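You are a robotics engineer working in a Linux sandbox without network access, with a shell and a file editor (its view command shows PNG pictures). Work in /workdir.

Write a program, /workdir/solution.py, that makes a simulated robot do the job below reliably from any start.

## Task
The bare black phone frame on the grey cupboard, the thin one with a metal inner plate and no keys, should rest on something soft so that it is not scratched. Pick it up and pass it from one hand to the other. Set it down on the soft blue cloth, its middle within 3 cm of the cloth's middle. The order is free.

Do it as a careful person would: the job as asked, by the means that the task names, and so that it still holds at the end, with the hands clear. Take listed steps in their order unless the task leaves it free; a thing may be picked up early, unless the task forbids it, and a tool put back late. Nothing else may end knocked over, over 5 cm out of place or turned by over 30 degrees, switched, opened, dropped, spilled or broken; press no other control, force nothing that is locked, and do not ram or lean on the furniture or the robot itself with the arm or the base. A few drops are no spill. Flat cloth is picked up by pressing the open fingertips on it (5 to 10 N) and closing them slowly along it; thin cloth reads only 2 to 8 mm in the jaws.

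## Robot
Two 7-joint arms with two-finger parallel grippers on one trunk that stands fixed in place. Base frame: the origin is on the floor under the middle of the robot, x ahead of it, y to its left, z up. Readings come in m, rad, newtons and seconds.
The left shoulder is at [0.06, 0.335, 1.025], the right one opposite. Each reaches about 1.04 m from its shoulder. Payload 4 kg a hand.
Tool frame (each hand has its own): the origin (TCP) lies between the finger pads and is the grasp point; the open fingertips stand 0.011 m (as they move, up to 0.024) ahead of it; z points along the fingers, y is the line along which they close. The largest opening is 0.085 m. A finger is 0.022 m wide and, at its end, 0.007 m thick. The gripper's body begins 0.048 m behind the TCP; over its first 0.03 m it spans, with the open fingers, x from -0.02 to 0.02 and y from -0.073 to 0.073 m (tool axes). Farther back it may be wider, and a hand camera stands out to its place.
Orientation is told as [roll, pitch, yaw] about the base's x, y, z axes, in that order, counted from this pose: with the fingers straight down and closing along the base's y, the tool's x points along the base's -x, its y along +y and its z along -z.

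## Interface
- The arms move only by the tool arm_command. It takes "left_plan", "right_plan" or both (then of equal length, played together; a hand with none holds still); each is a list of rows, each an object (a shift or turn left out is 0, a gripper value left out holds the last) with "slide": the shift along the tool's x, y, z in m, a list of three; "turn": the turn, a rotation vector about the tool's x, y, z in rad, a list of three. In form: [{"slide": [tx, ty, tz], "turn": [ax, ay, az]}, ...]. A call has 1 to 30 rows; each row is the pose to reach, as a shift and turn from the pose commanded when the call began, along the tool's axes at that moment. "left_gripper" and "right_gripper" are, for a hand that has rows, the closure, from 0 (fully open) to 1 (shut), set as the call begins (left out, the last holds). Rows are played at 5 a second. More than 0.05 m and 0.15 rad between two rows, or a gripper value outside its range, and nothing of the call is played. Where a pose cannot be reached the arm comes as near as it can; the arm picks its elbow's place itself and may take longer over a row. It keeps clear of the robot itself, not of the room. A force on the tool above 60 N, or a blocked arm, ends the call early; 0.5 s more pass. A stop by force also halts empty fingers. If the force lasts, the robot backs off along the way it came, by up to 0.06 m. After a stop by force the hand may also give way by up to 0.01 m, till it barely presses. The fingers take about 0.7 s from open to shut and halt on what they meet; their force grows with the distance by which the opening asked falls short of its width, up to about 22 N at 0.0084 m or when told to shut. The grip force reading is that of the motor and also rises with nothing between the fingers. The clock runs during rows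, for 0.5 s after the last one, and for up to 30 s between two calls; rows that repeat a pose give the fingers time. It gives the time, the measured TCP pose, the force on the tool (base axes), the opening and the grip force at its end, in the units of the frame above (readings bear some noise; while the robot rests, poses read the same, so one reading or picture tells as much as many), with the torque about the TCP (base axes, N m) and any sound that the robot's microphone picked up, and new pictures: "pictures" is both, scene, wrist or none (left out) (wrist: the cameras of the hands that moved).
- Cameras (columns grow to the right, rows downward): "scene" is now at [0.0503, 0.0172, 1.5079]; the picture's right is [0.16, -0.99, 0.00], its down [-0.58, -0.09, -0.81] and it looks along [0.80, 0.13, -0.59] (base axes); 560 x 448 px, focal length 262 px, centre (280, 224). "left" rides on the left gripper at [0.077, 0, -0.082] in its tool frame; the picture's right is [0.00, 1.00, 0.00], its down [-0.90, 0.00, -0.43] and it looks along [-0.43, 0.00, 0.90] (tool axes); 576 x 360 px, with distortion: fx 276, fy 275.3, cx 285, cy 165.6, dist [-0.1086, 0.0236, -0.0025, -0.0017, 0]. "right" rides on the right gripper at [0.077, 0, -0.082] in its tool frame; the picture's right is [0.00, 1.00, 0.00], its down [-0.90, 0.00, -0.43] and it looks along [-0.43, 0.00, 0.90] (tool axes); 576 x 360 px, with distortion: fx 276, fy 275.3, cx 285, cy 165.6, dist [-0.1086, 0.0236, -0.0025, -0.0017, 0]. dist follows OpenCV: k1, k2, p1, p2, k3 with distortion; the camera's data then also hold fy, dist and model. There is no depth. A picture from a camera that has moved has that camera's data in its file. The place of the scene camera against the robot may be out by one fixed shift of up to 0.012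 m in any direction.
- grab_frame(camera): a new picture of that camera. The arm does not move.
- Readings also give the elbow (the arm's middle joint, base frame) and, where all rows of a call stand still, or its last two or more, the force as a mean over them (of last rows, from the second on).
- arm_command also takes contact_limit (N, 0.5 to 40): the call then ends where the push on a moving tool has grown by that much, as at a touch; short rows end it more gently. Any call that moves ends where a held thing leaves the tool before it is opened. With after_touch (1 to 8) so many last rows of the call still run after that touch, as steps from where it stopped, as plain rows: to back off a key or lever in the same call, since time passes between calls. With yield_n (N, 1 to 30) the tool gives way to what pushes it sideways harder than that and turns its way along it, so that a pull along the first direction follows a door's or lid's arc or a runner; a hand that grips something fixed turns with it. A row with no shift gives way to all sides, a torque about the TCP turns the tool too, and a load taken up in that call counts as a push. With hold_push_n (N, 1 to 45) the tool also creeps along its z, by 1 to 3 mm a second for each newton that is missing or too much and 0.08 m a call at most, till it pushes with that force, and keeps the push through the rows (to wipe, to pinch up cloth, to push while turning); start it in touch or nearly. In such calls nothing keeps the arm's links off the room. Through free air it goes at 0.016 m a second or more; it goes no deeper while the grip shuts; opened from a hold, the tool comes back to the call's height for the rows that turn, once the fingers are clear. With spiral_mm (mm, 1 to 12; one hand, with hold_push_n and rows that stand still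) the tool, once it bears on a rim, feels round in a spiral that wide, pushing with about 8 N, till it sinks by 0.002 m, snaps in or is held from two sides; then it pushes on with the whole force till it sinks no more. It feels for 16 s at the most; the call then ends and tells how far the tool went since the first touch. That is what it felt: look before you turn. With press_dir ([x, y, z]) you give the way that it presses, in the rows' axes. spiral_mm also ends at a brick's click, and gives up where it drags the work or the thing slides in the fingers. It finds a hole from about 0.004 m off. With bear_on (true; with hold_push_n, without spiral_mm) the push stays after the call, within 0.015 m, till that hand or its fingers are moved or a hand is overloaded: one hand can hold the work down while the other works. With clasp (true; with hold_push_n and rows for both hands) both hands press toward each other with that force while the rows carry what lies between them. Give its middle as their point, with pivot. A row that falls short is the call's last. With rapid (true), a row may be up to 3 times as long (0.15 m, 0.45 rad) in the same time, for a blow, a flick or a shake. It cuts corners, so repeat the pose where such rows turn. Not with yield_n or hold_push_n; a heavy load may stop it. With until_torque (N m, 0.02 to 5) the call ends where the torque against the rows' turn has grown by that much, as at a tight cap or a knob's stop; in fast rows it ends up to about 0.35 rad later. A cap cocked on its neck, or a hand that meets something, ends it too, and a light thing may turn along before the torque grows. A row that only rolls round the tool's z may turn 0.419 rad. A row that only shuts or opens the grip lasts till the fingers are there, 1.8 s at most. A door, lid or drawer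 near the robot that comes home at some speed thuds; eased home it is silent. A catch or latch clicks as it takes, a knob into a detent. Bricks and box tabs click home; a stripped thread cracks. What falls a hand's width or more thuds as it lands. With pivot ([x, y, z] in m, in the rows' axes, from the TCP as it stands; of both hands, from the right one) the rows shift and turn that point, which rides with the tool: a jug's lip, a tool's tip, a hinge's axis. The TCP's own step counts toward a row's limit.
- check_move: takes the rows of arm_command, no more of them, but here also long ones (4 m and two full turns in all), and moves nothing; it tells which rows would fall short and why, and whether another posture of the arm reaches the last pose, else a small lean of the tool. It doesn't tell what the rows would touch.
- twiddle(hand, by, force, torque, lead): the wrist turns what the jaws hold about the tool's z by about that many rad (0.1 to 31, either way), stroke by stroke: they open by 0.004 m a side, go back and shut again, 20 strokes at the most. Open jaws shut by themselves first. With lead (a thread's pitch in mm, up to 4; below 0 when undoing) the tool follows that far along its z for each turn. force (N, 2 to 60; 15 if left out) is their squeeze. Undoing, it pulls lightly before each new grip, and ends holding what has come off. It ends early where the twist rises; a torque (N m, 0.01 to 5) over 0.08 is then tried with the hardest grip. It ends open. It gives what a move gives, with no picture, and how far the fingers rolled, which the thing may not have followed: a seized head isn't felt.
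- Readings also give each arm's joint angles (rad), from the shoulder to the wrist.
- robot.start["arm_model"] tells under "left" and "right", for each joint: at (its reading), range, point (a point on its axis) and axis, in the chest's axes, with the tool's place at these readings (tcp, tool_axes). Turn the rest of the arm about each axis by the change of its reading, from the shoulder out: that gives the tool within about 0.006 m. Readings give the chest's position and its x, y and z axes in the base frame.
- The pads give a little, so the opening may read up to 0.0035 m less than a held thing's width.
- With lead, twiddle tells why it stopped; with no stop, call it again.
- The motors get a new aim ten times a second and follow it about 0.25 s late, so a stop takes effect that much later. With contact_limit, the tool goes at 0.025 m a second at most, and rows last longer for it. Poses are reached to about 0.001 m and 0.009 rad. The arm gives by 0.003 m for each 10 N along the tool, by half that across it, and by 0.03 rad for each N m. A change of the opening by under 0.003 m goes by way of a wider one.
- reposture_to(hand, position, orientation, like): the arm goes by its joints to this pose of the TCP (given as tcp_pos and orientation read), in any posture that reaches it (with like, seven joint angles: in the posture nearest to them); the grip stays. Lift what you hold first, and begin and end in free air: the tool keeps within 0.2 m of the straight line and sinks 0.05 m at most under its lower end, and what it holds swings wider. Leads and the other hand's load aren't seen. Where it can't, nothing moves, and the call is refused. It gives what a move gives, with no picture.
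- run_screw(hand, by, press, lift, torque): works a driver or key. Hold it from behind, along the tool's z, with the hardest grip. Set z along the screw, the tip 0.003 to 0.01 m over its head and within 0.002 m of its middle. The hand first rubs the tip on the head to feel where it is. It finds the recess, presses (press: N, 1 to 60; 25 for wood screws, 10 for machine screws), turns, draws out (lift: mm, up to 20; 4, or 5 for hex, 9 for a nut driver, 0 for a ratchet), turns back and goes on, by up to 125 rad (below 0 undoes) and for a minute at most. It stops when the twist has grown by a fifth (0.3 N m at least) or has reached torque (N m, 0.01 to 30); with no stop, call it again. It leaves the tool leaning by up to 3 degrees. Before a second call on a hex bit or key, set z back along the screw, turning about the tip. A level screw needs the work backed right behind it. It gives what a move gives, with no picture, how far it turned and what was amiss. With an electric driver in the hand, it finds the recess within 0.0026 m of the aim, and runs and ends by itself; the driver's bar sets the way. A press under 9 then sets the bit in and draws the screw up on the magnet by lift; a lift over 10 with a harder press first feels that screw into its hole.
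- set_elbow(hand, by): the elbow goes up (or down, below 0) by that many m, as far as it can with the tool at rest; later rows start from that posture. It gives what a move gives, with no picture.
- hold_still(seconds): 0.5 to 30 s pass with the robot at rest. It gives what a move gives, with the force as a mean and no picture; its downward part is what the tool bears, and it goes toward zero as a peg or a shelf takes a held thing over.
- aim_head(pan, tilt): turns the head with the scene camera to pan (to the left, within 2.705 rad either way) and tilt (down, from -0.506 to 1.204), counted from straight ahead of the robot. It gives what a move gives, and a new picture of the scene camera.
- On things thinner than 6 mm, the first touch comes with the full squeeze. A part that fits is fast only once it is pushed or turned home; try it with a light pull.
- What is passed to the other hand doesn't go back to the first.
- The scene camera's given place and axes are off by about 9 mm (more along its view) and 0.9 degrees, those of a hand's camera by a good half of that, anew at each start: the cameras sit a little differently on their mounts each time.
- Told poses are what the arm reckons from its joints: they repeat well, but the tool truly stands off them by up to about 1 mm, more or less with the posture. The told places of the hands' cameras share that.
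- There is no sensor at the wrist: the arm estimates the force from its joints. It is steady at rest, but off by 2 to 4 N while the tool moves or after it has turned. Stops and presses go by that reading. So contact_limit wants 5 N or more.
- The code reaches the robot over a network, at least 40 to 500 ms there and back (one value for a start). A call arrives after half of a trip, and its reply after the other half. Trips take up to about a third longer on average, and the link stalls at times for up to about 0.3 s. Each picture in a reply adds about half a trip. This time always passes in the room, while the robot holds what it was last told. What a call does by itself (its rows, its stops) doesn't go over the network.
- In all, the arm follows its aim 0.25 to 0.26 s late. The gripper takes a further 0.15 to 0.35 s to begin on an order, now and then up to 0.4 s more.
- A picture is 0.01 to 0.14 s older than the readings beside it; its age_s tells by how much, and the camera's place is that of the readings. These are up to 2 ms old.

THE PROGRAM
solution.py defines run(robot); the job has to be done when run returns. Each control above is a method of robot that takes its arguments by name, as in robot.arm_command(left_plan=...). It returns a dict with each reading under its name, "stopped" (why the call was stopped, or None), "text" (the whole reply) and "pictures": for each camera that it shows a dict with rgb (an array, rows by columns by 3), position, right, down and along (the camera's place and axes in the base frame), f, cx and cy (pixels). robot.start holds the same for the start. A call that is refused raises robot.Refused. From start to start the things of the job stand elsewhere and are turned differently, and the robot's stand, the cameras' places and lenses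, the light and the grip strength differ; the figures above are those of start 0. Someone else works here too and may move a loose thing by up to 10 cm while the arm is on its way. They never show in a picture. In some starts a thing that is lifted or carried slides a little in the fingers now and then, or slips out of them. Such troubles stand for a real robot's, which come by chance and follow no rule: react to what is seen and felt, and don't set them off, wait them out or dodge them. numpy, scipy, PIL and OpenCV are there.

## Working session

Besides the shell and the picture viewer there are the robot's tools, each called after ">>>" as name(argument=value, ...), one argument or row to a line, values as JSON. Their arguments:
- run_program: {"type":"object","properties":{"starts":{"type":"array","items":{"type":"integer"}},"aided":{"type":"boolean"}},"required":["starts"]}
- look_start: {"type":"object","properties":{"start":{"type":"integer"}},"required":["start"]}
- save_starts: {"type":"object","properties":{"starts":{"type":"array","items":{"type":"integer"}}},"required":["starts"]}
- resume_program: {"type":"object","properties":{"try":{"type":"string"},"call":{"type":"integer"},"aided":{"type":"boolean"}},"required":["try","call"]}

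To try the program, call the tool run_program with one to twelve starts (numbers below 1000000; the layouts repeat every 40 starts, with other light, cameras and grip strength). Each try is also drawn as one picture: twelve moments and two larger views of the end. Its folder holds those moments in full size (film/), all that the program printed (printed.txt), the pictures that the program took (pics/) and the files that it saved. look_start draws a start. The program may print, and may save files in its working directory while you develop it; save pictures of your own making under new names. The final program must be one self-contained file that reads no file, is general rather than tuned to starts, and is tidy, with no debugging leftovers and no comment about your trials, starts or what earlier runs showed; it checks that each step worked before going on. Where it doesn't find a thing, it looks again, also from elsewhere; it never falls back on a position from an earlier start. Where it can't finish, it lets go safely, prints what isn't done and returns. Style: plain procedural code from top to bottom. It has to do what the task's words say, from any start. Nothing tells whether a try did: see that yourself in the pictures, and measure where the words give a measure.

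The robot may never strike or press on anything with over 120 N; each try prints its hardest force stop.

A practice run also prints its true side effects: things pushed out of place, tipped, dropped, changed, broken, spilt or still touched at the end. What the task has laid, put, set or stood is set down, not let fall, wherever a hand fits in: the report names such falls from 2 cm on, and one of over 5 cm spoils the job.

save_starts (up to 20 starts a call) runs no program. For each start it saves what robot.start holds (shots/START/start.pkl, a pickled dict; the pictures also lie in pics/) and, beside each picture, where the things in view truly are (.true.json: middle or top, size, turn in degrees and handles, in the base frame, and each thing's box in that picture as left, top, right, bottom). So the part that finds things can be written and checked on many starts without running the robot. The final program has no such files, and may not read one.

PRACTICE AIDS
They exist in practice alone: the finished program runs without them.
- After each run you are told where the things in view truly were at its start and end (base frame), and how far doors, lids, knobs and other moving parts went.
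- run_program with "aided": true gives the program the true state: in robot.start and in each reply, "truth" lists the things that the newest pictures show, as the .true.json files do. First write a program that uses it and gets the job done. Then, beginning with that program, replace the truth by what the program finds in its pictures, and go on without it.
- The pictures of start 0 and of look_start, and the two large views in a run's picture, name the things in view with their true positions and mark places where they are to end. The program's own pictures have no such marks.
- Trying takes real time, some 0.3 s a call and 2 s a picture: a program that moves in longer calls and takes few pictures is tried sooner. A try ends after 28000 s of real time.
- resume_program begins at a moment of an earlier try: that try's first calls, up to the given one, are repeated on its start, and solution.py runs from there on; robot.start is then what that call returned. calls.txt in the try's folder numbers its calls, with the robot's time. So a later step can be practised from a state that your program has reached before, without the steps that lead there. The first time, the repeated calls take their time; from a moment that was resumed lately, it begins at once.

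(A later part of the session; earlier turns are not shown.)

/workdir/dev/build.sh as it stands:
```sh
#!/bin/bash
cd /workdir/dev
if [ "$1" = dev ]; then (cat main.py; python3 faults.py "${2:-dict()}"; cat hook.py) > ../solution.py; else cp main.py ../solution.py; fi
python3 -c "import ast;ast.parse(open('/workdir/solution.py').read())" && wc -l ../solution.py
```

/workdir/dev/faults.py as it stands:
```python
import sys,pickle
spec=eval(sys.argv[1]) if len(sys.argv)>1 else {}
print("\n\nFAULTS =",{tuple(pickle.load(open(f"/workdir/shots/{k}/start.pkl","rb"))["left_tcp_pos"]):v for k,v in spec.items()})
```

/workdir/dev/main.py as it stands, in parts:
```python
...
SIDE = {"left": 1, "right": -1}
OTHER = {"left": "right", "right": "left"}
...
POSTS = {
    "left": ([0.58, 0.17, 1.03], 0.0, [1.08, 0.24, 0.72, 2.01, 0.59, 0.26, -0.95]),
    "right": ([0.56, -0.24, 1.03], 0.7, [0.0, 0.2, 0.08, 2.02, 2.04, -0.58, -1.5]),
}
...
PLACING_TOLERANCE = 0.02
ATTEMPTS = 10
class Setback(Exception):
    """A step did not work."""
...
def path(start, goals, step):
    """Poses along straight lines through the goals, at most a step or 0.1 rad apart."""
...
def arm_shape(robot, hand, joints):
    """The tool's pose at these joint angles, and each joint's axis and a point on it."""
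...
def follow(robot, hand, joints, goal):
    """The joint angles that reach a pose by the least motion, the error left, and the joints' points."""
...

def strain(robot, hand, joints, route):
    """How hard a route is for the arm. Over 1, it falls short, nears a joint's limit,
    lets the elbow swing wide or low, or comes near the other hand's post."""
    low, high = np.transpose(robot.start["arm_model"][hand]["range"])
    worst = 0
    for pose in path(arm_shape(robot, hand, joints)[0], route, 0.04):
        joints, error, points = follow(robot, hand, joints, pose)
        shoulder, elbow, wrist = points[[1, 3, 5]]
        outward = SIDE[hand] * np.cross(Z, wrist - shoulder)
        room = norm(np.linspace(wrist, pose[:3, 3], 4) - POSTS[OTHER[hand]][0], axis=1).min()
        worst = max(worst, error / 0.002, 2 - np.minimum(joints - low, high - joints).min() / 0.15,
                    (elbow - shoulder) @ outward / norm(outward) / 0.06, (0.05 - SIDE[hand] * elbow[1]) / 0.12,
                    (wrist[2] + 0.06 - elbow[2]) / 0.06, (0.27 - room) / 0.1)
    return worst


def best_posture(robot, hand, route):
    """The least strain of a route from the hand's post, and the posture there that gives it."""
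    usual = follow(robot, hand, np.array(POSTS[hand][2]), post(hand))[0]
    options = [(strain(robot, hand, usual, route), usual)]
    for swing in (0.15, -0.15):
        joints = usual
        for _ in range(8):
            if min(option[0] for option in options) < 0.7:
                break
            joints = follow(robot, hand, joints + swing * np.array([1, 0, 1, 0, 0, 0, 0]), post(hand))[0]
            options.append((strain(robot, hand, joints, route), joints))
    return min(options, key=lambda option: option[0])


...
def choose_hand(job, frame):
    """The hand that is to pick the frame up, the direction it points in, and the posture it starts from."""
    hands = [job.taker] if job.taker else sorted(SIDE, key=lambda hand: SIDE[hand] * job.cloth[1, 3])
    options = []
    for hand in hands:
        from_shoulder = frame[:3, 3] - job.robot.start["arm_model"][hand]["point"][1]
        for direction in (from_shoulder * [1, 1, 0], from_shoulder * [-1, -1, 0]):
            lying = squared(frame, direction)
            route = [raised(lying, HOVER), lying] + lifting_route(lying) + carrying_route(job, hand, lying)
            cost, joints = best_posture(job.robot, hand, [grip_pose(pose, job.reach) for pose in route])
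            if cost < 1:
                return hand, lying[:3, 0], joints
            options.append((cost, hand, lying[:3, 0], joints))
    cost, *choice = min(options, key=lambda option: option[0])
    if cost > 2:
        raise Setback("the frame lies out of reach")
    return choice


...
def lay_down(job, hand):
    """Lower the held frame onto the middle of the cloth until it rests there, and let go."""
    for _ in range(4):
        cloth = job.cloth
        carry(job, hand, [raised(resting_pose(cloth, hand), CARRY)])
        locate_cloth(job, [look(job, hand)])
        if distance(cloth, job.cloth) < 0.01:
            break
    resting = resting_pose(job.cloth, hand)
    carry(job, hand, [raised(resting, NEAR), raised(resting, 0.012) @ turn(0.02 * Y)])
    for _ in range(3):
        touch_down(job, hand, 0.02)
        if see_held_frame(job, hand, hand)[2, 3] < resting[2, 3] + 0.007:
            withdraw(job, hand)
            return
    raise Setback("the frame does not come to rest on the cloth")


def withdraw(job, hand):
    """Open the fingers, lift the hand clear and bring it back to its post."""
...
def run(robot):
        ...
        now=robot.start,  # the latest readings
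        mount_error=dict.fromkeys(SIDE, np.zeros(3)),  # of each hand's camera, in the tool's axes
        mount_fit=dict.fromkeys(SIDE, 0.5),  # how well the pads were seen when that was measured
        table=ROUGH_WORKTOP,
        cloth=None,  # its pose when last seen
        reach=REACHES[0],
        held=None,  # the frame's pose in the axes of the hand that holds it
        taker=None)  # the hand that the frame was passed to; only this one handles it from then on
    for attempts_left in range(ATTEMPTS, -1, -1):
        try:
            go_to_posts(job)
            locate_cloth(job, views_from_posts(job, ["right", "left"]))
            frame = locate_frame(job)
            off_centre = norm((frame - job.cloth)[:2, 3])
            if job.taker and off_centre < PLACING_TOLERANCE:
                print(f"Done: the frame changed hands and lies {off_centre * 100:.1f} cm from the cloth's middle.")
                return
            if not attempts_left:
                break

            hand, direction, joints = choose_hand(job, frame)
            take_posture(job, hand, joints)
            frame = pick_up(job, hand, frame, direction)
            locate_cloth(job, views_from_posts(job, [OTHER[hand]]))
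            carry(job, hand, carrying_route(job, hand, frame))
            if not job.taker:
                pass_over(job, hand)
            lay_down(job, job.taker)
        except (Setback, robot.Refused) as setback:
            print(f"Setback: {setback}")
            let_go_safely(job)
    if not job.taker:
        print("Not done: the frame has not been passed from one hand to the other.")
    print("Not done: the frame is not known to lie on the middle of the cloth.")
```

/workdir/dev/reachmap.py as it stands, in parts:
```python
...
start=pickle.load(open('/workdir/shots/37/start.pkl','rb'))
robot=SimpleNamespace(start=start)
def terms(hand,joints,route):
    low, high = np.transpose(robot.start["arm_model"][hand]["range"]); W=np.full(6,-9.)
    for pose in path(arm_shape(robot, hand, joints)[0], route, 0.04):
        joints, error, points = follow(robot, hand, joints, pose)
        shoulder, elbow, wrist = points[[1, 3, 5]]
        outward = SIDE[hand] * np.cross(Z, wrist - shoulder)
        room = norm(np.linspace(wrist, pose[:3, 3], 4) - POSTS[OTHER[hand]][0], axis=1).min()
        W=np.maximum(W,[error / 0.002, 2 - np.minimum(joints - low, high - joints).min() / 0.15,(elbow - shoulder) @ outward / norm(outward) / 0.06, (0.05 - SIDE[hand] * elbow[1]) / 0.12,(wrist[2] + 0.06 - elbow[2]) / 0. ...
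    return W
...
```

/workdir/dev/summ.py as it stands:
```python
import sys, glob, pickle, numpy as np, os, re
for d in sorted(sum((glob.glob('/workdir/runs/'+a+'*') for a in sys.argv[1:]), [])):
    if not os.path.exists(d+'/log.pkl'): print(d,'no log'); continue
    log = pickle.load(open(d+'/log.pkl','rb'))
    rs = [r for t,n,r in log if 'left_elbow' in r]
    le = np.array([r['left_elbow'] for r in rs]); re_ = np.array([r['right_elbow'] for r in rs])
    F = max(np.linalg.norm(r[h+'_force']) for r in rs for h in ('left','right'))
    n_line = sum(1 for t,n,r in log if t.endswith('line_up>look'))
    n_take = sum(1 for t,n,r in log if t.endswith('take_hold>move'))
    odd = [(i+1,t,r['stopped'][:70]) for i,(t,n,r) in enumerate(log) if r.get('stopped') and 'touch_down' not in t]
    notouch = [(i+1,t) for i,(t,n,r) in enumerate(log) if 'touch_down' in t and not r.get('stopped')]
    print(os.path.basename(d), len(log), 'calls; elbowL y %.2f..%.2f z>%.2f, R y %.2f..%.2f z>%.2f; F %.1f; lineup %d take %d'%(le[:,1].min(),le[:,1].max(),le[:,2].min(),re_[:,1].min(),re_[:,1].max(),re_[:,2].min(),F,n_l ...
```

```bash
cd /workdir/dev && python3 - <<'EOF'
s=open('main.py').read()
old=s[s.index('def strain('):s.index('def best_posture(')]
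new='''def strain(robot, hand, joints, route):
    """How hard a route is for the arm: under 1 it is easy, over 2 it is not to be tried."""
    low, high = np.transpose(robot.start["arm_model"][hand]["range"])
    worst = 0
    for pose in path(arm_shape(robot, hand, joints)[0], route, 0.04):
        joints, error, points = follow(robot, hand, joints, pose)
        shoulder, elbow, wrist = points[[1, 3, 5]]
        outward = SIDE[hand] * np.cross(Z, wrist - shoulder)
        room = norm(np.linspace(wrist, pose[:3, 3], 4) - POSTS[OTHER[hand]][0], axis=1).min()
        worst = max(worst,
                    error / 0.002,  # the tool falls short
                    2 - np.minimum(joints - low, high - joints).min() / 0.15,  # a joint nears its limit
                    min(1, (elbow - shoulder) @ outward / norm(outward) / 0.06),  # the elbow tips outward
                    (SIDE[hand] * elbow[1] - 0.42) / 0.04,  # it stands out beside the robot
                    (0.05 - SIDE[hand] * elbow[1]) / 0.12,  # it crosses to the other side
                    (wrist[2] + 0.06 - elbow[2]) / 0.06,  # it hangs low
                    (0.27 - room) / 0.1)  # the hand nears the other hand's post
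    return worst


'''
s=s.replace(old,new); open('main.py','w').write(s)
r=open('reachmap.py').read()
r=r.replace("(elbow - shoulder) @ outward / norm(outward) / 0.06,","max(min(1,(elbow - shoulder) @ outward / norm(outward) / 0.06),(SIDE[hand]*elbow[1]-0.42)/0.04),")
open('reachmap.py','w').write(r)
EOF
C="[(0.674,-0.073),(0.724,-0.073),(0.774,-0.073),(0.674,-0.173),(0.774,-0.173)]"
time python3 r3.py "$C" None a "[-30,-45,-60,-75,-90,-105]" "[-0.02,0.05,0.12]"; echo RIGHT TAKER;  python3 r3.py "$C" "'right'" a "[-15,0,20,40,60,75,90,105]" "[0]"; echo LEFT TAKER;  python3 r3.py "$C" "'left'" a "[-30,-45,-60,-75,-90,-105]" "[0]"
```

```text
cloth 0.674 -0.073 [-30, -45, -60, -75, -90, -105]
-0.093  0.6l+r  1.0l+o  1.0l+o  0.5r-o  0.5r-o  0.5r-o
-0.023  0.0l+e  0.5l+o  1.0l+o  0.6r-o  0.5r-o  0.5r-o
 0.047  0.3l+o  0.3l+o  2.2l+o  0.6r-o  0.6r-o  0.6r-o
cloth 0.724 -0.073 [-30, -45, -60, -75, -90, -105]
-0.093  0.5l+r  1.0l+o  1.0l+o  1.0l+o  0.4r-o  0.3r-o
-0.023  0.4l+o  1.0l+o  1.0l+o  1.1l+o  0.4r-o  0.4r-o
 0.047  0.6l+o  1.0l+o  2.0l+o  2.4l+o  0.4r-o  0.5r-o
cloth 0.774 -0.073 [-30, -45, -60, -75, -90, -105]
-0.093  1.0l+o  1.0l+o  1.0l+o  1.0l+o  0.8r-l  0.2r-o
-0.023  1.0l+o  1.0l+o  1.0l+o  1.0l+o  0.8r-l  0.2r-o
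 0.047  1.0l+o  1.0l+o  1.6l+o  1.6l+o  1.2r-l  0.3r-o
cloth 0.674 -0.173 [-30, -45, -60, -75, -90, -105]
-0.193  0.7r+j  1.3l+r  1.0l+r  0.4r-o  0.3r-o  0.3r-o
-0.123  0.9l+r  1.0l+o  1.0l+o  0.4r-o  0.3r-o  0.3r-o
-0.053  0.4l+r  0.5l+o  1.0l+o  0.4r-o  0.4r-o  0.3r-o
cloth 0.774 -0.173 [-30, -45, -60, -75, -90, -105]
-0.193  1.2l+r  1.0l+o  1.0l+o  1.0l+o  2.1r-j  0.1r-o
-0.123  1.0l+o  1.0l+o  1.0l+o  1.0l+o  0.9r-l  0.1r-o
-0.053  1.0l+o  1.0l+o  1.0l+o  1.0l+o  0.7r-l  0.2r-o
RIGHT TAKER
cloth 0.674 -0.073 [-15, 0, 20, 40, 60, 75, 90, 105]
-0.073  0.6r+r  0.3r+i  0.2r+o  0.3r+o  0.6r+o  0.6r+o  0.7r+o  0.1r+o
cloth 0.724 -0.073 [-15, 0, 20, 40, 60, 75, 90, 105]
-0.073  0.7r+r  0.6r+o  0.2r+o  0.7r+o  0.6r+o  0.6r+o  0.6r+o  4.5r+e
cloth 0.774 -0.073 [-15, 0, 20, 40, 60, 75, 90, 105]
-0.073  3.7r+j  0.3r+r  0.3r+r  0.3r+r  0.5r+o  0.5r+o  0.8r+l 27.0r+e
cloth 0.674 -0.173 [-15, 0, 20, 40, 60, 75, 90, 105]
-0.173  0.2r+i  0.1r+e  0.1r+e  0.3r+o  0.3r+o  0.4r+o  0.4r+o  0.5r+o
cloth 0.774 -0.173 [-15, 0, 20, 40, 60, 75, 90, 105]
-0.173  0.1r+e  0.1r+e  0.1r+o  0.4r+o  0.3r+o  0.4r+o  1.3r+l 21.5r-e
LEFT TAKER
cloth 0.674 -0.073 [-30, -45, -60, -75, -90, -105]
-0.073  0.4l+o  0.5l+o  1.0l+o  1.0l+o  1.0l+o  1.1l+l
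cloth 0.724 -0.073 [-30, -45, -60, -75, -90, -105]
-0.073  0.4l+o  1.0l+o  1.0l+o  1.0l+o  1.0l+o 11.0l+e
cloth 0.774 -0.073 [-30, -45, -60, -75, -90, -105]
-0.073  1.0l+o  1.0l+o  1.0l+o  1.0l+o  1.9l+j 33.9l+e
cloth 0.674 -0.173 [-30, -45, -60, -75, -90, -105]
-0.173  1.3l+r  1.1l+r  1.0l+o  1.0l+o  1.0l+o  1.7l+l
cloth 0.774 -0.173 [-30, -45, -60, -75, -90, -105]
-0.173  1.0l+r  1.0l+o  1.0l+o  1.0l+o 11.0l+e 40.5l+e
real	1m17.815s
user	2m21.847s
sys	0m0.101s
```

```bash
cd /workdir/dev && python3 - <<'EOF'
s=open('main.py').read()
def rep(a,b):
    global s
    assert s.count(a)==1,(a,s.count(a))
    s=s.replace(a,b)
rep('''            if cost < 1:
                return hand, lying[:3, 0], joints''','''            if cost < 1.5:
                return hand, lying[:3, 0], joints''')
rep('''    """Lower the held frame onto the middle of the cloth until it rests there, and let go."""''','''    """Lower the held frame onto the middle of the cloth until it rests there."""''')
rep('''            withdraw(job, hand)
            return
    raise Setback("the frame does not come''','''            return
    raise Setback("the frame does not come''')
rep('''    for attempts_left in range(ATTEMPTS, -1, -1):
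''','''    laid_down = False
    for attempts_left in range(ATTEMPTS, -1, -1):
''')
rep('''            if job.taker and off_centre < PLACING_TOLERANCE:''','''            if laid_down and off_centre < PLACING_TOLERANCE:''')
rep('''            hand, direction, joints = choose_hand(job, frame)
''','''            laid_down = False
            hand, direction, joints = choose_hand(job, frame)
''')
rep('''            lay_down(job, job.taker)
''','''            lay_down(job, job.taker)
            laid_down = True
            withdraw(job, job.taker)
''')
rep('''    print("Not done: the frame is not known to lie on the middle of the cloth.")''','''    print("Not done: the frame is not known to have been set down on the middle of the cloth.")''')
open('main.py','w').write(s)
EOF
./build.sh dev '{28:[("pass_over>carry>move",1,0)], 29:[("pass_over>take_hold>move",3,0)], 25:[("pass_over>take_hold>set_fingers",1,0)], 33:[("pass_over>withdraw>move",1,0)], 13:[("lay_down>carry>move",1,0.0)], 39:[("carry>move",3,0.2)], 37:[("carry>move",3,0.5)], 36:[("carry>move",3,0.6)]}'
```

```text
742 ../solution.py
```

>>> run_program(
  starts=[37,28,25,33,13,39,36],
  aided=true,
)

```text
start 37: the program ran to its end; ended at 144 s after 95 calls; force stops 0; side effects: none; picture: runs/014_start37/film.png
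truly, at the start (base frame, m): phone frame middle [0.72, 0.15, 0.803], turned -90.0 degrees; wiping cloth middle [0.724, -0.072, 0.803], its own corners [[0.65, -0.004, 0.805], [0.656, -0.141, 0.803], [0.793, -0.14, 0.803], [0.787, -0.002, 0.803]], 100% lying open; flat battery middle [0.75, 0.264, 0.802], turned -94.0 degrees; new battery middle [0.75, 0.354, 0.802], turned -84.0 degrees; steel dish middle [0.73, -0.24, 0.818], turned -90.0 degrees
truly, at the end (base frame, m): phone frame middle [0.726, -0.073, 0.808], turned 91.0 degrees; wiping cloth middle [0.723, -0.072, 0.803], its own corners [[0.65, -0.004, 0.805], [0.656, -0.141, 0.803], [0.793, -0.139, 0.803], [0.787, -0.002, 0.803]], 100% lying open; steel dish middle [0.73, -0.24, 0.818], turned -90.0 degrees; flat battery middle [0.75, 0.264, 0.802], turned -94.0 degrees; new battery middle [0.75, 0.354, 0.802], turned -84.0 degrees; buzzers drawer middle [0.969, 0.127, 1.026], slid to 0.0 (shut 0.0, open 0.113); speakers drawer middle [0.969, 0.216, 1.026], slid to -0.0 (shut 0.0, open 0.113); shields drawer middle [0.969, 0.127, 0.974], slid to -0.0 (shut 0.0, open 0.113); flex strips drawer middle [0.969, 0.216, 0.974], slid to 0.0 (shut 0.0, open 0.113); sockets drawer middle [0.969, 0.127, 0.922], slid to -0.0 (shut 0.0, open 0.113); antennas drawer middle [0.969, 0.216, 0.922], slid to -0.0 (shut 0.0, open 0.113); sim trays drawer middle [0.969, 0.305, 1.026], slid to 0.0 (shut 0.0, open 0.113); ports drawer middle [0.969, 0.305, 0.974], slid to 0.0 (shut 0.0, open 0.113); battery charger middle [0.89, -0.01, 0.813], turned -90.0 degrees; camera lens cover middle [0.965, 0.202, 0.861], turned 133.0 degrees; picks drawer middle [0.969, 0.127, 0.87], slid to 0.0 (shut 0.0, open 0.113)
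truly, parts that move: buzzers drawer slides from 0 (shut) to 113 (open) mm: 0 at the start, 0 to 0 on the way, 0 at the end; speakers drawer slides from 0 (shut) to 113 (open) mm: -0 at the start, -0 to -0 on the way, -0 at the end; shields drawer slides from 0 (shut) to 113 (open) mm: -0 at the start, -0 to -0 on the way, -0 at the end; flex strips drawer slides from 0 (shut) to 113 (open) mm: 0 at the start, 0 to 0 on the way, 0 at the end; sockets drawer slides from 0 (shut) to 113 (open) mm: -0 at the start, -0 to -0 on the way, -0 at the end; antennas drawer slides from 0 (shut) to 113 (open) mm: -0 at the start, -0 to -0 on the way, -0 at the end; sim trays drawer slides from 0 (shut) to 113 (open) mm: 0 at the start, 0 to 0 on the way, 0 at the end; ports drawer slides from 0 (shut) to 113 (open) mm: 0 at the start, 0 to 0 on the way, 0 at the end
FAULT ('carry>move', 3, 0.5)
Setback: injected drop
Done: the frame changed hands and lies 0.2 cm from the cloth's middle.

start 28: the program ran to its end; ended at 175 s after 98 calls; force stops 0; side effects: none; picture: runs/014_start28/film.png
truly, at the start (base frame, m): phone frame middle [0.77, 0.118, 0.803], turned -90.0 degrees; wiping cloth middle [0.774, -0.073, 0.803], its own corners [[0.7, -0.004, 0.805], [0.706, -0.141, 0.803], [0.843, -0.14, 0.803], [0.837, -0.002, 0.803]], 100% lying open; steel dish middle [0.78, -0.24, 0.818], turned -90.0 degrees; flat battery middle [0.8, 0.352, 0.802], turned -94.0 degrees; new battery middle [0.8, 0.442, 0.802], turned -84.0 degrees
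truly, at the end (base frame, m): phone frame middle [0.771, -0.075, 0.808], turned 90.0 degrees; wiping cloth middle [0.773, -0.073, 0.803], its own corners [[0.699, -0.006, 0.805], [0.706, -0.143, 0.803], [0.843, -0.14, 0.803], [0.836, -0.003, 0.803]], 100% lying open; steel dish middle [0.78, -0.24, 0.818], turned -90.0 degrees; flat battery middle [0.8, 0.352, 0.802], turned -94.0 degrees; new battery middle [0.8, 0.442, 0.802], turned -84.0 degrees; buzzers drawer middle [1.019, 0.126, 1.026], slid to 0.0 (shut 0.0, open 0.113); speakers drawer middle [1.019, 0.215, 1.026], slid to -0.0 (shut 0.0, open 0.113); shields drawer middle [1.019, 0.126, 0.974], slid to -0.0 (shut 0.0, open 0.113); flex strips drawer middle [1.019, 0.215, 0.974], slid to 0.0 (shut 0.0, open 0.113)
truly, parts that move: buzzers drawer slides from 0 (shut) to 113 (open) mm: 0 at the start, 0 to 0 on the way, 0 at the end; speakers drawer slides from 0 (shut) to 113 (open) mm: -0 at the start, -0 to -0 on the way, -0 at the end; shields drawer slides from 0 (shut) to 113 (open) mm: -0 at the start, -0 to -0 on the way, -0 at the end; flex strips drawer slides from 0 (shut) to 113 (open) mm: 0 at the start, 0 to 0 on the way, 0 at the end; sockets drawer slides from 0 (shut) to 113 (open) mm: -0 at the start, -0 to -0 on the way, -0 at the end; picks drawer slides from 0 (shut) to 113 (open) mm: 0 at the start, 0 to 0 on the way, 0 at the end; antennas drawer slides from 0 (shut) to 113 (open) mm: -0 at the start, -0 to -0 on the way, -0 at the end; odds drawer slides from 0 (shut) to 113 (open) mm: -0 at the start, -0 to -0 on the way, -0 at the end
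FAULT ('pass_over>carry>move', 1, 0)
Setback: injected drop
Setback: it found no way there; nothing moved
The right hand could not withdraw: it found no way there; nothing moved
Done: the frame changed hands and lies 0.9 cm from the cloth's middle.

start 25: the program ran to its end; ended at 151 s after 74 calls; force stops 0; side effects: none; picture: runs/014_start25/film.png
truly, at the start (base frame, m): phone frame middle [0.845, -0.011, 0.803], turned -90.0 degrees; wiping cloth middle [0.774, -0.173, 0.803], its own corners [[0.7, -0.104, 0.805], [0.706, -0.241, 0.803], [0.843, -0.24, 0.803], [0.837, -0.102, 0.803]], 100% lying open; flat battery middle [0.8, 0.157, 0.802], turned -94.0 degrees; new battery middle [0.8, 0.247, 0.802], turned -84.0 degrees; steel dish middle [0.78, -0.34, 0.818], turned -90.0 degrees
truly, at the end (base frame, m): phone frame middle [0.771, -0.167, 0.808], turned -177.0 degrees; wiping cloth middle [0.774, -0.173, 0.803], its own corners [[0.7, -0.104, 0.805], [0.706, -0.241, 0.803], [0.843, -0.24, 0.803], [0.837, -0.102, 0.803]], 100% lying open; flat battery middle [0.8, 0.157, 0.802], turned -94.0 degrees; new battery middle [0.8, 0.247, 0.802], turned -84.0 degrees; steel dish middle [0.78, -0.34, 0.818], turned -90.0 degrees; sim trays drawer middle [1.019, 0.204, 1.026], slid to 0.0 (shut 0.0, open 0.113); speakers drawer middle [1.019, 0.115, 1.026], slid to -0.0 (shut 0.0, open 0.113); ports drawer middle [1.019, 0.204, 0.974], slid to 0.0 (shut 0.0, open 0.113); flex strips drawer middle [1.019, 0.115, 0.974], slid to 0.0 (shut 0.0, open 0.113)
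truly, parts that move: sim trays drawer slides from 0 (shut) to 113 (open) mm: 0 at the start, 0 to 0 on the way, 0 at the end; speakers drawer slides from 0 (shut) to 113 (open) mm: -0 at the start, -0 to -0 on the way, -0 at the end; ports drawer slides from 0 (shut) to 113 (open) mm: 0 at the start, 0 to 0 on the way, 0 at the end; flex strips drawer slides from 0 (shut) to 113 (open) mm: 0 at the start, 0 to 0 on the way, 0 at the end; sockets drawer slides from 0 (shut) to 113 (open) mm: -0 at the start, -0 to -0 on the way, -0 at the end; picks drawer slides from 0 (shut) to 113 (open) mm: 0 at the start, 0 to 0 on the way, 0 at the end; shields drawer slides from 0 (shut) to 113 (open) mm: -0 at the start, -0 to -0 on the way, -0 at the end; odds drawer slides from 0 (shut) to 113 (open) mm: -0 at the start, -0 to -0 on the way, -0 at the end
FAULT ('pass_over>take_hold>set_fingers', 1, 0)
Setback: the second hand got no hold of the frame
Setback: the frame lies out of reach
Setback: the frame lies out of reach
Setback: the frame lies out of reach
Setback: the frame lies out of reach
Setback: the frame lies out of reach
Setback: the frame lies out of reach
Setback: the frame lies out of reach
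Setback: the frame lies out of reach
Setback: the frame lies out of reach
Not done: the frame has not been passed from one hand to the other.
Not done: the frame is not known to have been set down on the middle of the cloth.

start 33: the program ran to its end; ended at 169 s after 92 calls; force stops 0; side effects: none; picture: runs/014_start33/film.png
truly, at the start (base frame, m): phone frame middle [0.766, 0.029, 0.803], turned -90.0 degrees; wiping cloth middle [0.724, -0.173, 0.803], its own corners [[0.65, -0.104, 0.805], [0.656, -0.241, 0.803], [0.793, -0.24, 0.803], [0.787, -0.102, 0.803]], 100% lying open; flat battery middle [0.75, 0.243, 0.802], turned -94.0 degrees; new battery middle [0.75, 0.333, 0.802], turned -84.0 degrees; steel dish middle [0.73, -0.34, 0.818], turned -90.0 degrees
truly, at the end (base frame, m): phone frame middle [0.723, -0.173, 0.808], turned 90.0 degrees; wiping cloth middle [0.723, -0.172, 0.803], its own corners [[0.65, -0.103, 0.805], [0.655, -0.241, 0.803], [0.792, -0.239, 0.803], [0.787, -0.102, 0.803]], 100% lying open; steel dish middle [0.73, -0.34, 0.818], turned -90.0 degrees; flat battery middle [0.75, 0.243, 0.802], turned -94.0 degrees; new battery middle [0.75, 0.333, 0.802], turned -84.0 degrees; sim trays drawer middle [0.969, 0.204, 1.026], slid to 0.0 (shut 0.0, open 0.113); speakers drawer middle [0.969, 0.115, 1.026], slid to -0.0 (shut 0.0, open 0.113); ports drawer middle [0.969, 0.204, 0.974], slid to 0.0 (shut 0.0, open 0.113); flex strips drawer middle [0.969, 0.115, 0.974], slid to 0.0 (shut 0.0, open 0.113); mics drawer middle [0.969, 0.204, 0.922], slid to 0.0 (shut 0.0, open 0.113); antennas drawer middle [0.969, 0.115, 0.922], slid to -0.0 (shut 0.0, open 0.113); screws drawer middle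 [0.969, 0.293, 1.026], slid to 0.0 (shut 0.0, open 0.113); cameras drawer middle [0.969, 0.293, 0.974], slid to -0.0 (shut 0.0, open 0.113); buzzers drawer middle [0.969, 0.026, 1.026], slid to 0.0 (shut 0.0, open 0.113); battery charger middle [0.89, -0.11, 0.813], turned -90.0 degrees; shields drawer middle [0.969, 0.026, 0.974], slid to -0.0 (shut 0.0, open 0.113)
truly, parts that move: sim trays drawer slides from 0 (shut) to 113 (open) mm: 0 at the start, 0 to 0 on the way, 0 at the end; speakers drawer slides from 0 (shut) to 113 (open) mm: -0 at the start, -0 to -0 on the way, -0 at the end; ports drawer slides from 0 (shut) to 113 (open) mm: 0 at the start, 0 to 0 on the way, 0 at the end; flex strips drawer slides from 0 (shut) to 113 (open) mm: 0 at the start, 0 to 0 on the way, 0 at the end; mics drawer slides from 0 (shut) to 113 (open) mm: 0 at the start, 0 to 0 on the way, 0 at the end; antennas drawer slides from 0 (shut) to 113 (open) mm: -0 at the start, -0 to -0 on the way, -0 at the end; buzzers drawer slides from 0 (shut) to 113 (open) mm: 0 at the start, 0 to 0 on the way, 0 at the end; shields drawer slides from 0 (shut) to 113 (open) mm: -0 at the start, -0 to -0 on the way, -0 at the end
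FAULT ('pass_over>withdraw>move', 1, 0)
Setback: the frame is not in the right hand
Done: the frame changed hands and lies 0.5 cm from the cloth's middle.

start 13: the program ran to its end; ended at 158 s after 94 calls; force stops 0; side effects: none; picture: runs/014_start13/film.png
truly, at the start (base frame, m): phone frame middle [0.769, 0.038, 0.803], turned -90.0 degrees; wiping cloth middle [0.774, -0.173, 0.803], its own corners [[0.7, -0.104, 0.805], [0.706, -0.241, 0.803], [0.843, -0.24, 0.803], [0.837, -0.102, 0.803]], 100% lying open; steel dish middle [0.78, -0.34, 0.818], turned -90.0 degrees
truly, at the end (base frame, m): phone frame middle [0.773, -0.174, 0.808], turned 90.0 degrees; wiping cloth middle [0.774, -0.173, 0.803], its own corners [[0.701, -0.104, 0.805], [0.707, -0.241, 0.803], [0.844, -0.24, 0.803], [0.838, -0.102, 0.803]], 100% lying open; steel dish middle [0.78, -0.34, 0.818], turned -90.0 degrees; flat battery middle [0.856, 0.21, 0.802], turned -94.0 degrees; new battery middle [0.856, 0.3, 0.802], turned -84.0 degrees; sim trays drawer middle [1.019, 0.204, 1.026], slid to 0.0 (shut 0.0, open 0.113); speakers drawer middle [1.019, 0.115, 1.026], slid to -0.0 (shut 0.0, open 0.113); ports drawer middle [1.019, 0.204, 0.974], slid to 0.0 (shut 0.0, open 0.113); flex strips drawer middle [1.019, 0.115, 0.974], slid to 0.0 (shut 0.0, open 0.113)
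truly, parts that move: sim trays drawer slides from 0 (shut) to 113 (open) mm: 0 at the start, 0 to 0 on the way, 0 at the end; speakers drawer slides from 0 (shut) to 113 (open) mm: -0 at the start, -0 to -0 on the way, -0 at the end; ports drawer slides from 0 (shut) to 113 (open) mm: 0 at the start, 0 to 0 on the way, 0 at the end; flex strips drawer slides from 0 (shut) to 113 (open) mm: 0 at the start, 0 to 0 on the way, 0 at the end; sockets drawer slides from 0 (shut) to 113 (open) mm: -0 at the start, -0 to -0 on the way, -0 at the end; picks drawer slides from 0 (shut) to 113 (open) mm: 0 at the start, 0 to 0 on the way, 0 at the end; shields drawer slides from 0 (shut) to 113 (open) mm: -0 at the start, -0 to -0 on the way, -0 at the end; antennas drawer slides from 0 (shut) to 113 (open) mm: -0 at the start, -0 to -0 on the way, -0 at the end
FAULT ('lay_down>carry>move', 1, 0.0)
Setback: injected drop
Done: the frame changed hands and lies 0.4 cm from the cloth's middle.

start 39: the program ran to its end; ended at 158 s after 96 calls; force stops 0; side effects: none; picture: runs/014_start39/film.png
truly, at the start (base frame, m): phone frame middle [0.736, -0.014, 0.803], turned -90.0 degrees; wiping cloth middle [0.724, -0.173, 0.803], its own corners [[0.65, -0.104, 0.805], [0.656, -0.241, 0.803], [0.793, -0.24, 0.803], [0.787, -0.102, 0.803]], 100% lying open; steel dish middle [0.73, -0.34, 0.818], turned -90.0 degrees; flat battery middle [0.82, 0.21, 0.802], turned -94.0 degrees; new battery middle [0.82, 0.3, 0.802], turned -84.0 degrees
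truly, at the end (base frame, m): phone frame middle [0.726, -0.173, 0.808], turned 90.0 degrees; wiping cloth middle [0.724, -0.172, 0.803], its own corners [[0.651, -0.103, 0.805], [0.656, -0.24, 0.803], [0.793, -0.24, 0.803], [0.788, -0.102, 0.803]], 100% lying open; steel dish middle [0.73, -0.34, 0.818], turned -90.0 degrees; flat battery middle [0.82, 0.21, 0.802], turned -94.0 degrees; new battery middle [0.82, 0.3, 0.802], turned -84.0 degrees; sim trays drawer middle [0.969, 0.204, 1.026], slid to 0.0 (shut 0.0, open 0.113); speakers drawer middle [0.969, 0.115, 1.026], slid to -0.0 (shut 0.0, open 0.113); ports drawer middle [0.969, 0.204, 0.974], slid to 0.0 (shut 0.0, open 0.113); flex strips drawer middle [0.969, 0.115, 0.974], slid to 0.0 (shut 0.0, open 0.113); mics drawer middle [0.969, 0.204, 0.922], slid to 0.0 (shut 0.0, open 0.113); antennas drawer middle [0.969, 0.115, 0.922], slid to -0.0 (shut 0.0, open 0.113); screws drawer middle [0.969, 0.293, 1.026], slid to 0.0 (shut 0.0, open 0.113); cameras drawer middle [0.969, 0.293, 0.974], slid to -0.0 (shut 0.0, open 0.113); buzzers drawer middle [0.969, 0.026, 1.026], slid to 0.0 (shut 0.0, open 0.113); battery charger middle [0.89, -0.11, 0.813], turned -90.0 degrees; shields drawer middle [0.969, 0.026, 0.974], slid to -0.0 (shut 0.0, open 0.113)
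truly, parts that move: sim trays drawer slides from 0 (shut) to 113 (open) mm: 0 at the start, 0 to 0 on the way, 0 at the end; speakers drawer slides from 0 (shut) to 113 (open) mm: -0 at the start, -0 to -0 on the way, -0 at the end; ports drawer slides from 0 (shut) to 113 (open) mm: 0 at the start, 0 to 0 on the way, 0 at the end; flex strips drawer slides from 0 (shut) to 113 (open) mm: 0 at the start, 0 to 0 on the way, 0 at the end; mics drawer slides from 0 (shut) to 113 (open) mm: 0 at the start, 0 to 0 on the way, 0 at the end; antennas drawer slides from 0 (shut) to 113 (open) mm: -0 at the start, -0 to -0 on the way, -0 at the end; screws drawer slides from 0 (shut) to 113 (open) mm: 0 at the start, 0 to 0 on the way, 0 at the end; cameras drawer slides from 0 (shut) to 113 (open) mm: -0 at the start, -0 to -0 on the way, -0 at the end
FAULT ('carry>move', 3, 0.2)
Setback: injected drop
Done: the frame changed hands and lies 0.1 cm from the cloth's middle.

start 36: the program ran to its end; ended at 168 s after 116 calls; force stops 0; side effects: none; picture: runs/014_start36/film.png
truly, at the start (base frame, m): phone frame middle [0.773, 0.05, 0.803], turned -90.0 degrees; wiping cloth middle [0.674, -0.123, 0.803], its own corners [[0.6, -0.054, 0.805], [0.606, -0.191, 0.803], [0.743, -0.19, 0.803], [0.737, -0.052, 0.803]], 100% lying open; steel dish middle [0.68, -0.29, 0.818], turned -90.0 degrees; flat battery middle [0.759, 0.26, 0.802], turned -94.0 degrees; new battery middle [0.759, 0.35, 0.802], turned -84.0 degrees; speakers drawer middle [0.919, 0.165, 1.026], slid to -0.0 (shut 0.0, open 0.113); flex strips drawer middle [0.919, 0.165, 0.974], slid to 0.0 (shut 0.0, open 0.113); sim trays drawer middle [0.919, 0.254, 1.026],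 slid to 0.0 (shut 0.0, open 0.113); ports drawer middle [0.919, 0.254, 0.974], slid to 0.0 (shut 0.0, open 0.113); antennas drawer middle [0.919, 0.165, 0.922], slid to -0.0 (shut 0.0, open 0.113); buzzers drawer middle [0.919, 0.076, 1.026], slid to 0.0 (shut 0.0, open 0.113); shields drawer middle [0.919, 0.076, 0.974], slid to -0.0 (shut 0.0, open 0.113); mics drawer middle [0.919, 0.254, 0.922], slid to 0.0 (shut 0.0, open 0.113); sockets drawer middle [0.919, 0.076, 0.922], slid to -0.0 (shut 0.0, open 0.113); lenses drawer middle [0.919, 0.165, 0.87], slid to -0.0 (shut 0.0, open 0.113); fuses drawer middle [0.919, 0.254, 0.87], slid to 0.0 (shut 0.0, open 0.113)
truly, at the end (base frame, m): phone frame middle [0.674, -0.123, 0.808], turned 89.0 degrees; wiping cloth middle [0.673, -0.122, 0.803], its own corners [[0.6, -0.054, 0.805], [0.606, -0.191, 0.803], [0.743, -0.19, 0.803], [0.738, -0.052, 0.803]], 100% lying open; steel dish middle [0.68, -0.29, 0.818], turned -90.0 degrees; flat battery middle [0.759, 0.26, 0.802], turned -94.0 degrees; speakers drawer middle [0.919, 0.165, 1.026], slid to -0.0 (shut 0.0, open 0.113); new battery middle [0.759, 0.35, 0.802], turned -84.0 degrees; flex strips drawer middle [0.919, 0.165, 0.974], slid to 0.0 (shut 0.0, open 0.113); sim trays drawer middle [0.919, 0.254, 1.026], slid to 0.0 (shut 0.0, open 0.113); buzzers drawer middle [0.919, 0.076, 1.026], slid to 0.0 (shut 0.0, open 0.113); ports drawer middle [0.919, 0.254, 0.974], slid to 0.0 (shut 0.0, open 0.113); antenna board middle [0.915, 0.151, 0.914], turned -15.0 degrees; antennas drawer middle [0.919, 0.165, 0.922], slid to -0.0 (shut 0.0, open 0.113); shields drawer middle [0.919, 0.076, 0.974], slid to -0.0 (shut 0.0, open 0.113); mics drawer middle [0.919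, 0.254, 0.922], slid to 0.0 (shut 0.0, open 0.113); sockets drawer middle [0.919, 0.076, 0.922], slid to -0.0 (shut 0.0, open 0.113); lenses drawer middle [0.919, 0.165, 0.87], slid to -0.0 (shut 0.0, open 0.113)
truly, parts that move: speakers drawer slides from 0 (shut) to 113 (open) mm: -0 at the start, -0 to -0 on the way, -0 at the end; flex strips drawer slides from 0 (shut) to 113 (open) mm: 0 at the start, 0 to 0 on the way, 0 at the end; sim trays drawer slides from 0 (shut) to 113 (open) mm: 0 at the start, 0 to 0 on the way, 0 at the end; ports drawer slides from 0 (shut) to 113 (open) mm: 0 at the start, 0 to 0 on the way, 0 at the end; antennas drawer slides from 0 (shut) to 113 (open) mm: -0 at the start, -0 to -0 on the way, -0 at the end; buzzers drawer slides from 0 (shut) to 113 (open) mm: 0 at the start, 0 to 0 on the way, 0 at the end; shields drawer slides from 0 (shut) to 113 (open) mm: -0 at the start, -0 to -0 on the way, -0 at the end; mics drawer slides from 0 (shut) to 113 (open) mm: 0 at the start, 0 to 0 on the way, 0 at the end
Setback: stopped in row 2 (left hand): the held thing left the tool; the commanded pose is now the measured one
FAULT ('carry>move', 3, 0.6)
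Setback: injected drop
Done: the frame changed hands and lies 0.7 cm from the cloth's middle.
```

```bash
cd /workdir/dev && python3 summ.py 014 | cut -c1-260
```

```text
014_start13 93 calls; elbowL y 0.04..0.35 z>1.18, R y -0.47..-0.10 z>1.11; F 4.5; lineup 8 take 3 [(49, 'lay_down>carry>move', 'injected drop')] [(85, 'lay_down>touch_down')]
014_start25 72 calls; elbowL y 0.08..0.36 z>1.19, R y -0.43..-0.34 z>1.21; F 4.5; lineup 5 take 3  
014_start28 95 calls; elbowL y 0.09..0.46 z>1.10, R y -0.42..-0.08 z>1.23; F 5.0; lineup 6 take 3 [(32, 'pass_over>carry>move', 'injected drop')] 
014_start33 90 calls; elbowL y 0.04..0.37 z>1.23, R y -0.47..-0.12 z>1.18; F 6.7; lineup 8 take 3  
014_start36 114 calls; elbowL y 0.04..0.36 z>1.28, R y -0.44..-0.12 z>1.28; F 6.3; lineup 12 take 3 [(30, 'carry>move', 'stopped in row 2 (left hand): the held thing left the tool; the comman'), (55, 'carry>move', 'injected drop')] 
014_start37 93 calls; elbowL y 0.05..0.45 z>1.16, R y -0.35..-0.07 z>1.26; F 5.9; lineup 8 take 3 [(32, 'carry>move', 'injected drop')] 
014_start39 94 calls; elbowL y 0.04..0.38 z>1.14, R y -0.41..-0.15 z>1.25; F 6.0; lineup 9 take 3 [(32, 'carry>move', 'injected drop')] 
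```

```bash
cd /workdir/runs && tail -n 22 014_start28/notes.txt | cut -c1-170; tail -n 14 014_start28/calls.txt | cut -c1-200 | grep -i repost; echo; tail -n 22 014_start13/notes.txt | cut -c1-170 | head -16
```

```text
      -> find_cloth  ([0.772, -0.075, 0.8077], [0.0, 0.0, 0.0])
80 lay_down>carry>move right t 145.6 [0.7167, -0.075, 0.8482] w 0.068 F [0.0, -3.8, 0.7] el [0.28, -0.08, 1.29] 
81 lay_down>carry>see_held_frame>look right PIC ([0.772, -0.075, 0.835], 90.0, 1, [0.832, 0.839])
      -> see_held_frame  ([0.7726, -0.0752, 0.8362], [0.1, -0.0, -179.9])
82 lay_down>carry>move right t 147.2 [0.7161, -0.0745, 0.8366] w 0.068 F [0.9, -3.3, -0.2] el [0.28, -0.08, 1.28] 
83 lay_down>carry>see_held_frame>look right PIC ([0.771, -0.075, 0.822], 89.0, 1, [0.818, 0.826])
      -> see_held_frame  ([0.7717, -0.0753, 0.8227], [-0.3, -1.1, 179.6])
84 lay_down>touch_down right t 152.7 [0.7166, -0.0744, 0.8227] w 0.068 F [-0.3, 0.3, 2.0] el [0.29, -0.08, 1.27] stopped in row 20 (right hand): the force on the tool cha
85 lay_down>see_held_frame>look right PIC ([0.772, -0.075, 0.809], 89.0, 1, [0.805, 0.813])
      -> see_held_frame  ([0.772, -0.0748, 0.8094], [-0.5, -0.9, 179.6])
86 withdraw>set_fingers right t 154.7 [0.7162, -0.0744, 0.8219] w 0.0768 F [0.8, 1.1, -0.8] el [0.29, -0.08, 1.27] 
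87 withdraw>move right t 156.8 [0.7171, -0.0743, 0.9277] w 0.0768 F [-0.6, 1.1, 1.3] el [0.25, -0.12, 1.34] 
88 withdraw>set_fingers right t 158.2 [0.7169, -0.0738, 0.9279] w 0.0847 F [-0.1, 2.5, -1.3] el [0.25, -0.12, 1.34] 
89 let_go_safely>withdraw>move right t 159.6 [0.7169, -0.0739, 0.9279] w 0.0847 F [0.1, 1.8, -1.4] el [0.25, -0.12, 1.34] 
90 let_go_safely>withdraw>set_fingers right t 160.7 [0.7169, -0.0739, 0.9279] w 0.0847 F [0.1, 1.8, -1.4] el [0.25, -0.12, 1.34] 
91 go_to_posts>move right t 164.7 [0.4208, -0.2219, 1.0509] w 0.0847 F [0.8, 0.3, -1.2] el [-0.07, -0.27, 1.42] 
92 go_to_posts>take_posture right t 172.9 [0.5603, -0.2397, 1.0302] w 0.0847 F [0.3, 1.4, -1.3] el [0.14, -0.34, 1.44] 
93 go_to_posts>take_posture>move right t 173.9 [0.5595, -0.2404, 1.0294] w 0.0847 F [0.6, 0.0, -0.1] el [0.15, -0.34, 1.44] 
94 locate_cloth>views_from_posts>look right PIC ([0.771, -0.075, 0.808], 90.0, 0, [0.805, 0.811])
      -> find_cloth  ([0.7675, -0.0755, 0.8077], [0.0, 0.0, 3.5])
95 locate_frame>views_from_posts>look left PIC ([0.771, -0.075, 0.808], 90.0, 0, [0.805, 0.811])
      -> find_lying_frame  ([0.7743, -0.0699, 0.8063], [-0.3, -0.3, -179.3])
93 172.9 s reposture_to

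79 lay_down>carry>see_held_frame>look right PIC ([0.769, -0.168, 0.851], 90.0, 0, [0.848, 0.855])
      -> see_held_frame  ([0.7688, -0.168, 0.8507], [-0.1, 0.3, 179.9])
80 lay_down>look right PIC ([0.769, -0.168, 0.851], 90.0, 0, [0.848, 0.854])
      -> find_cloth  ([0.772, -0.174, 0.8077], [0.0, 0.0, 0.0])
81 lay_down>carry>move right t 137.2 [0.7155, -0.174, 0.8511] w 0.068 F [0.7, 1.8, -2.4] el [0.29, -0.12, 1.3] 
82 lay_down>carry>see_held_frame>look right PIC ([0.772, -0.174, 0.837], 90.0, 1, [0.833, 0.841])
      -> see_held_frame  ([0.7721, -0.1744, 0.8361], [-0.2, -0.3, 180.0])
83 lay_down>carry>move right t 138.5 [0.7155, -0.1735, 0.839] w 0.068 F [2.5, 1.6, -2.6] el [0.3, -0.11, 1.29] 
84 lay_down>carry>see_held_frame>look right PIC ([0.772, -0.174, 0.824], 90.0, 1, [0.819, 0.829])
      -> see_held_frame  ([0.7723, -0.1745, 0.8232], [0.3, -0.8, 179.9])
85 lay_down>touch_down right t 143.9 [0.7163, -0.173, 0.8217] w 0.068 F [-1.2, 0.6, 3.4] el [0.31, -0.1, 1.28] 
86 lay_down>see_held_frame>look right PIC ([0.773, -0.173, 0.808], 90.0, 1, [0.804, 0.811])
      -> see_held_frame  ([0.7728, -0.174, 0.807], [-0.1, 0.0, 179.9])
87 withdraw>set_fingers right t 147.2 [0.7161, -0.1733, 0.8221] w 0.0768 F [0.4, 1.3, 0.2] el [0.31, -0.1, 1.28] 
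88 withdraw>move right t 149.1 [0.7174, -0.1729, 0.9245] w 0.0768 F [-1.0, 0.9, -3.6] el [0.26, -0.17, 1.35] 
89 withdraw>set_fingers right t 150.2 [0.7171, -0.1736, 0.924] w 0.0851 F [-0.4, 0.9, -1.7] el [0.27, -0.17, 1.35] 
```

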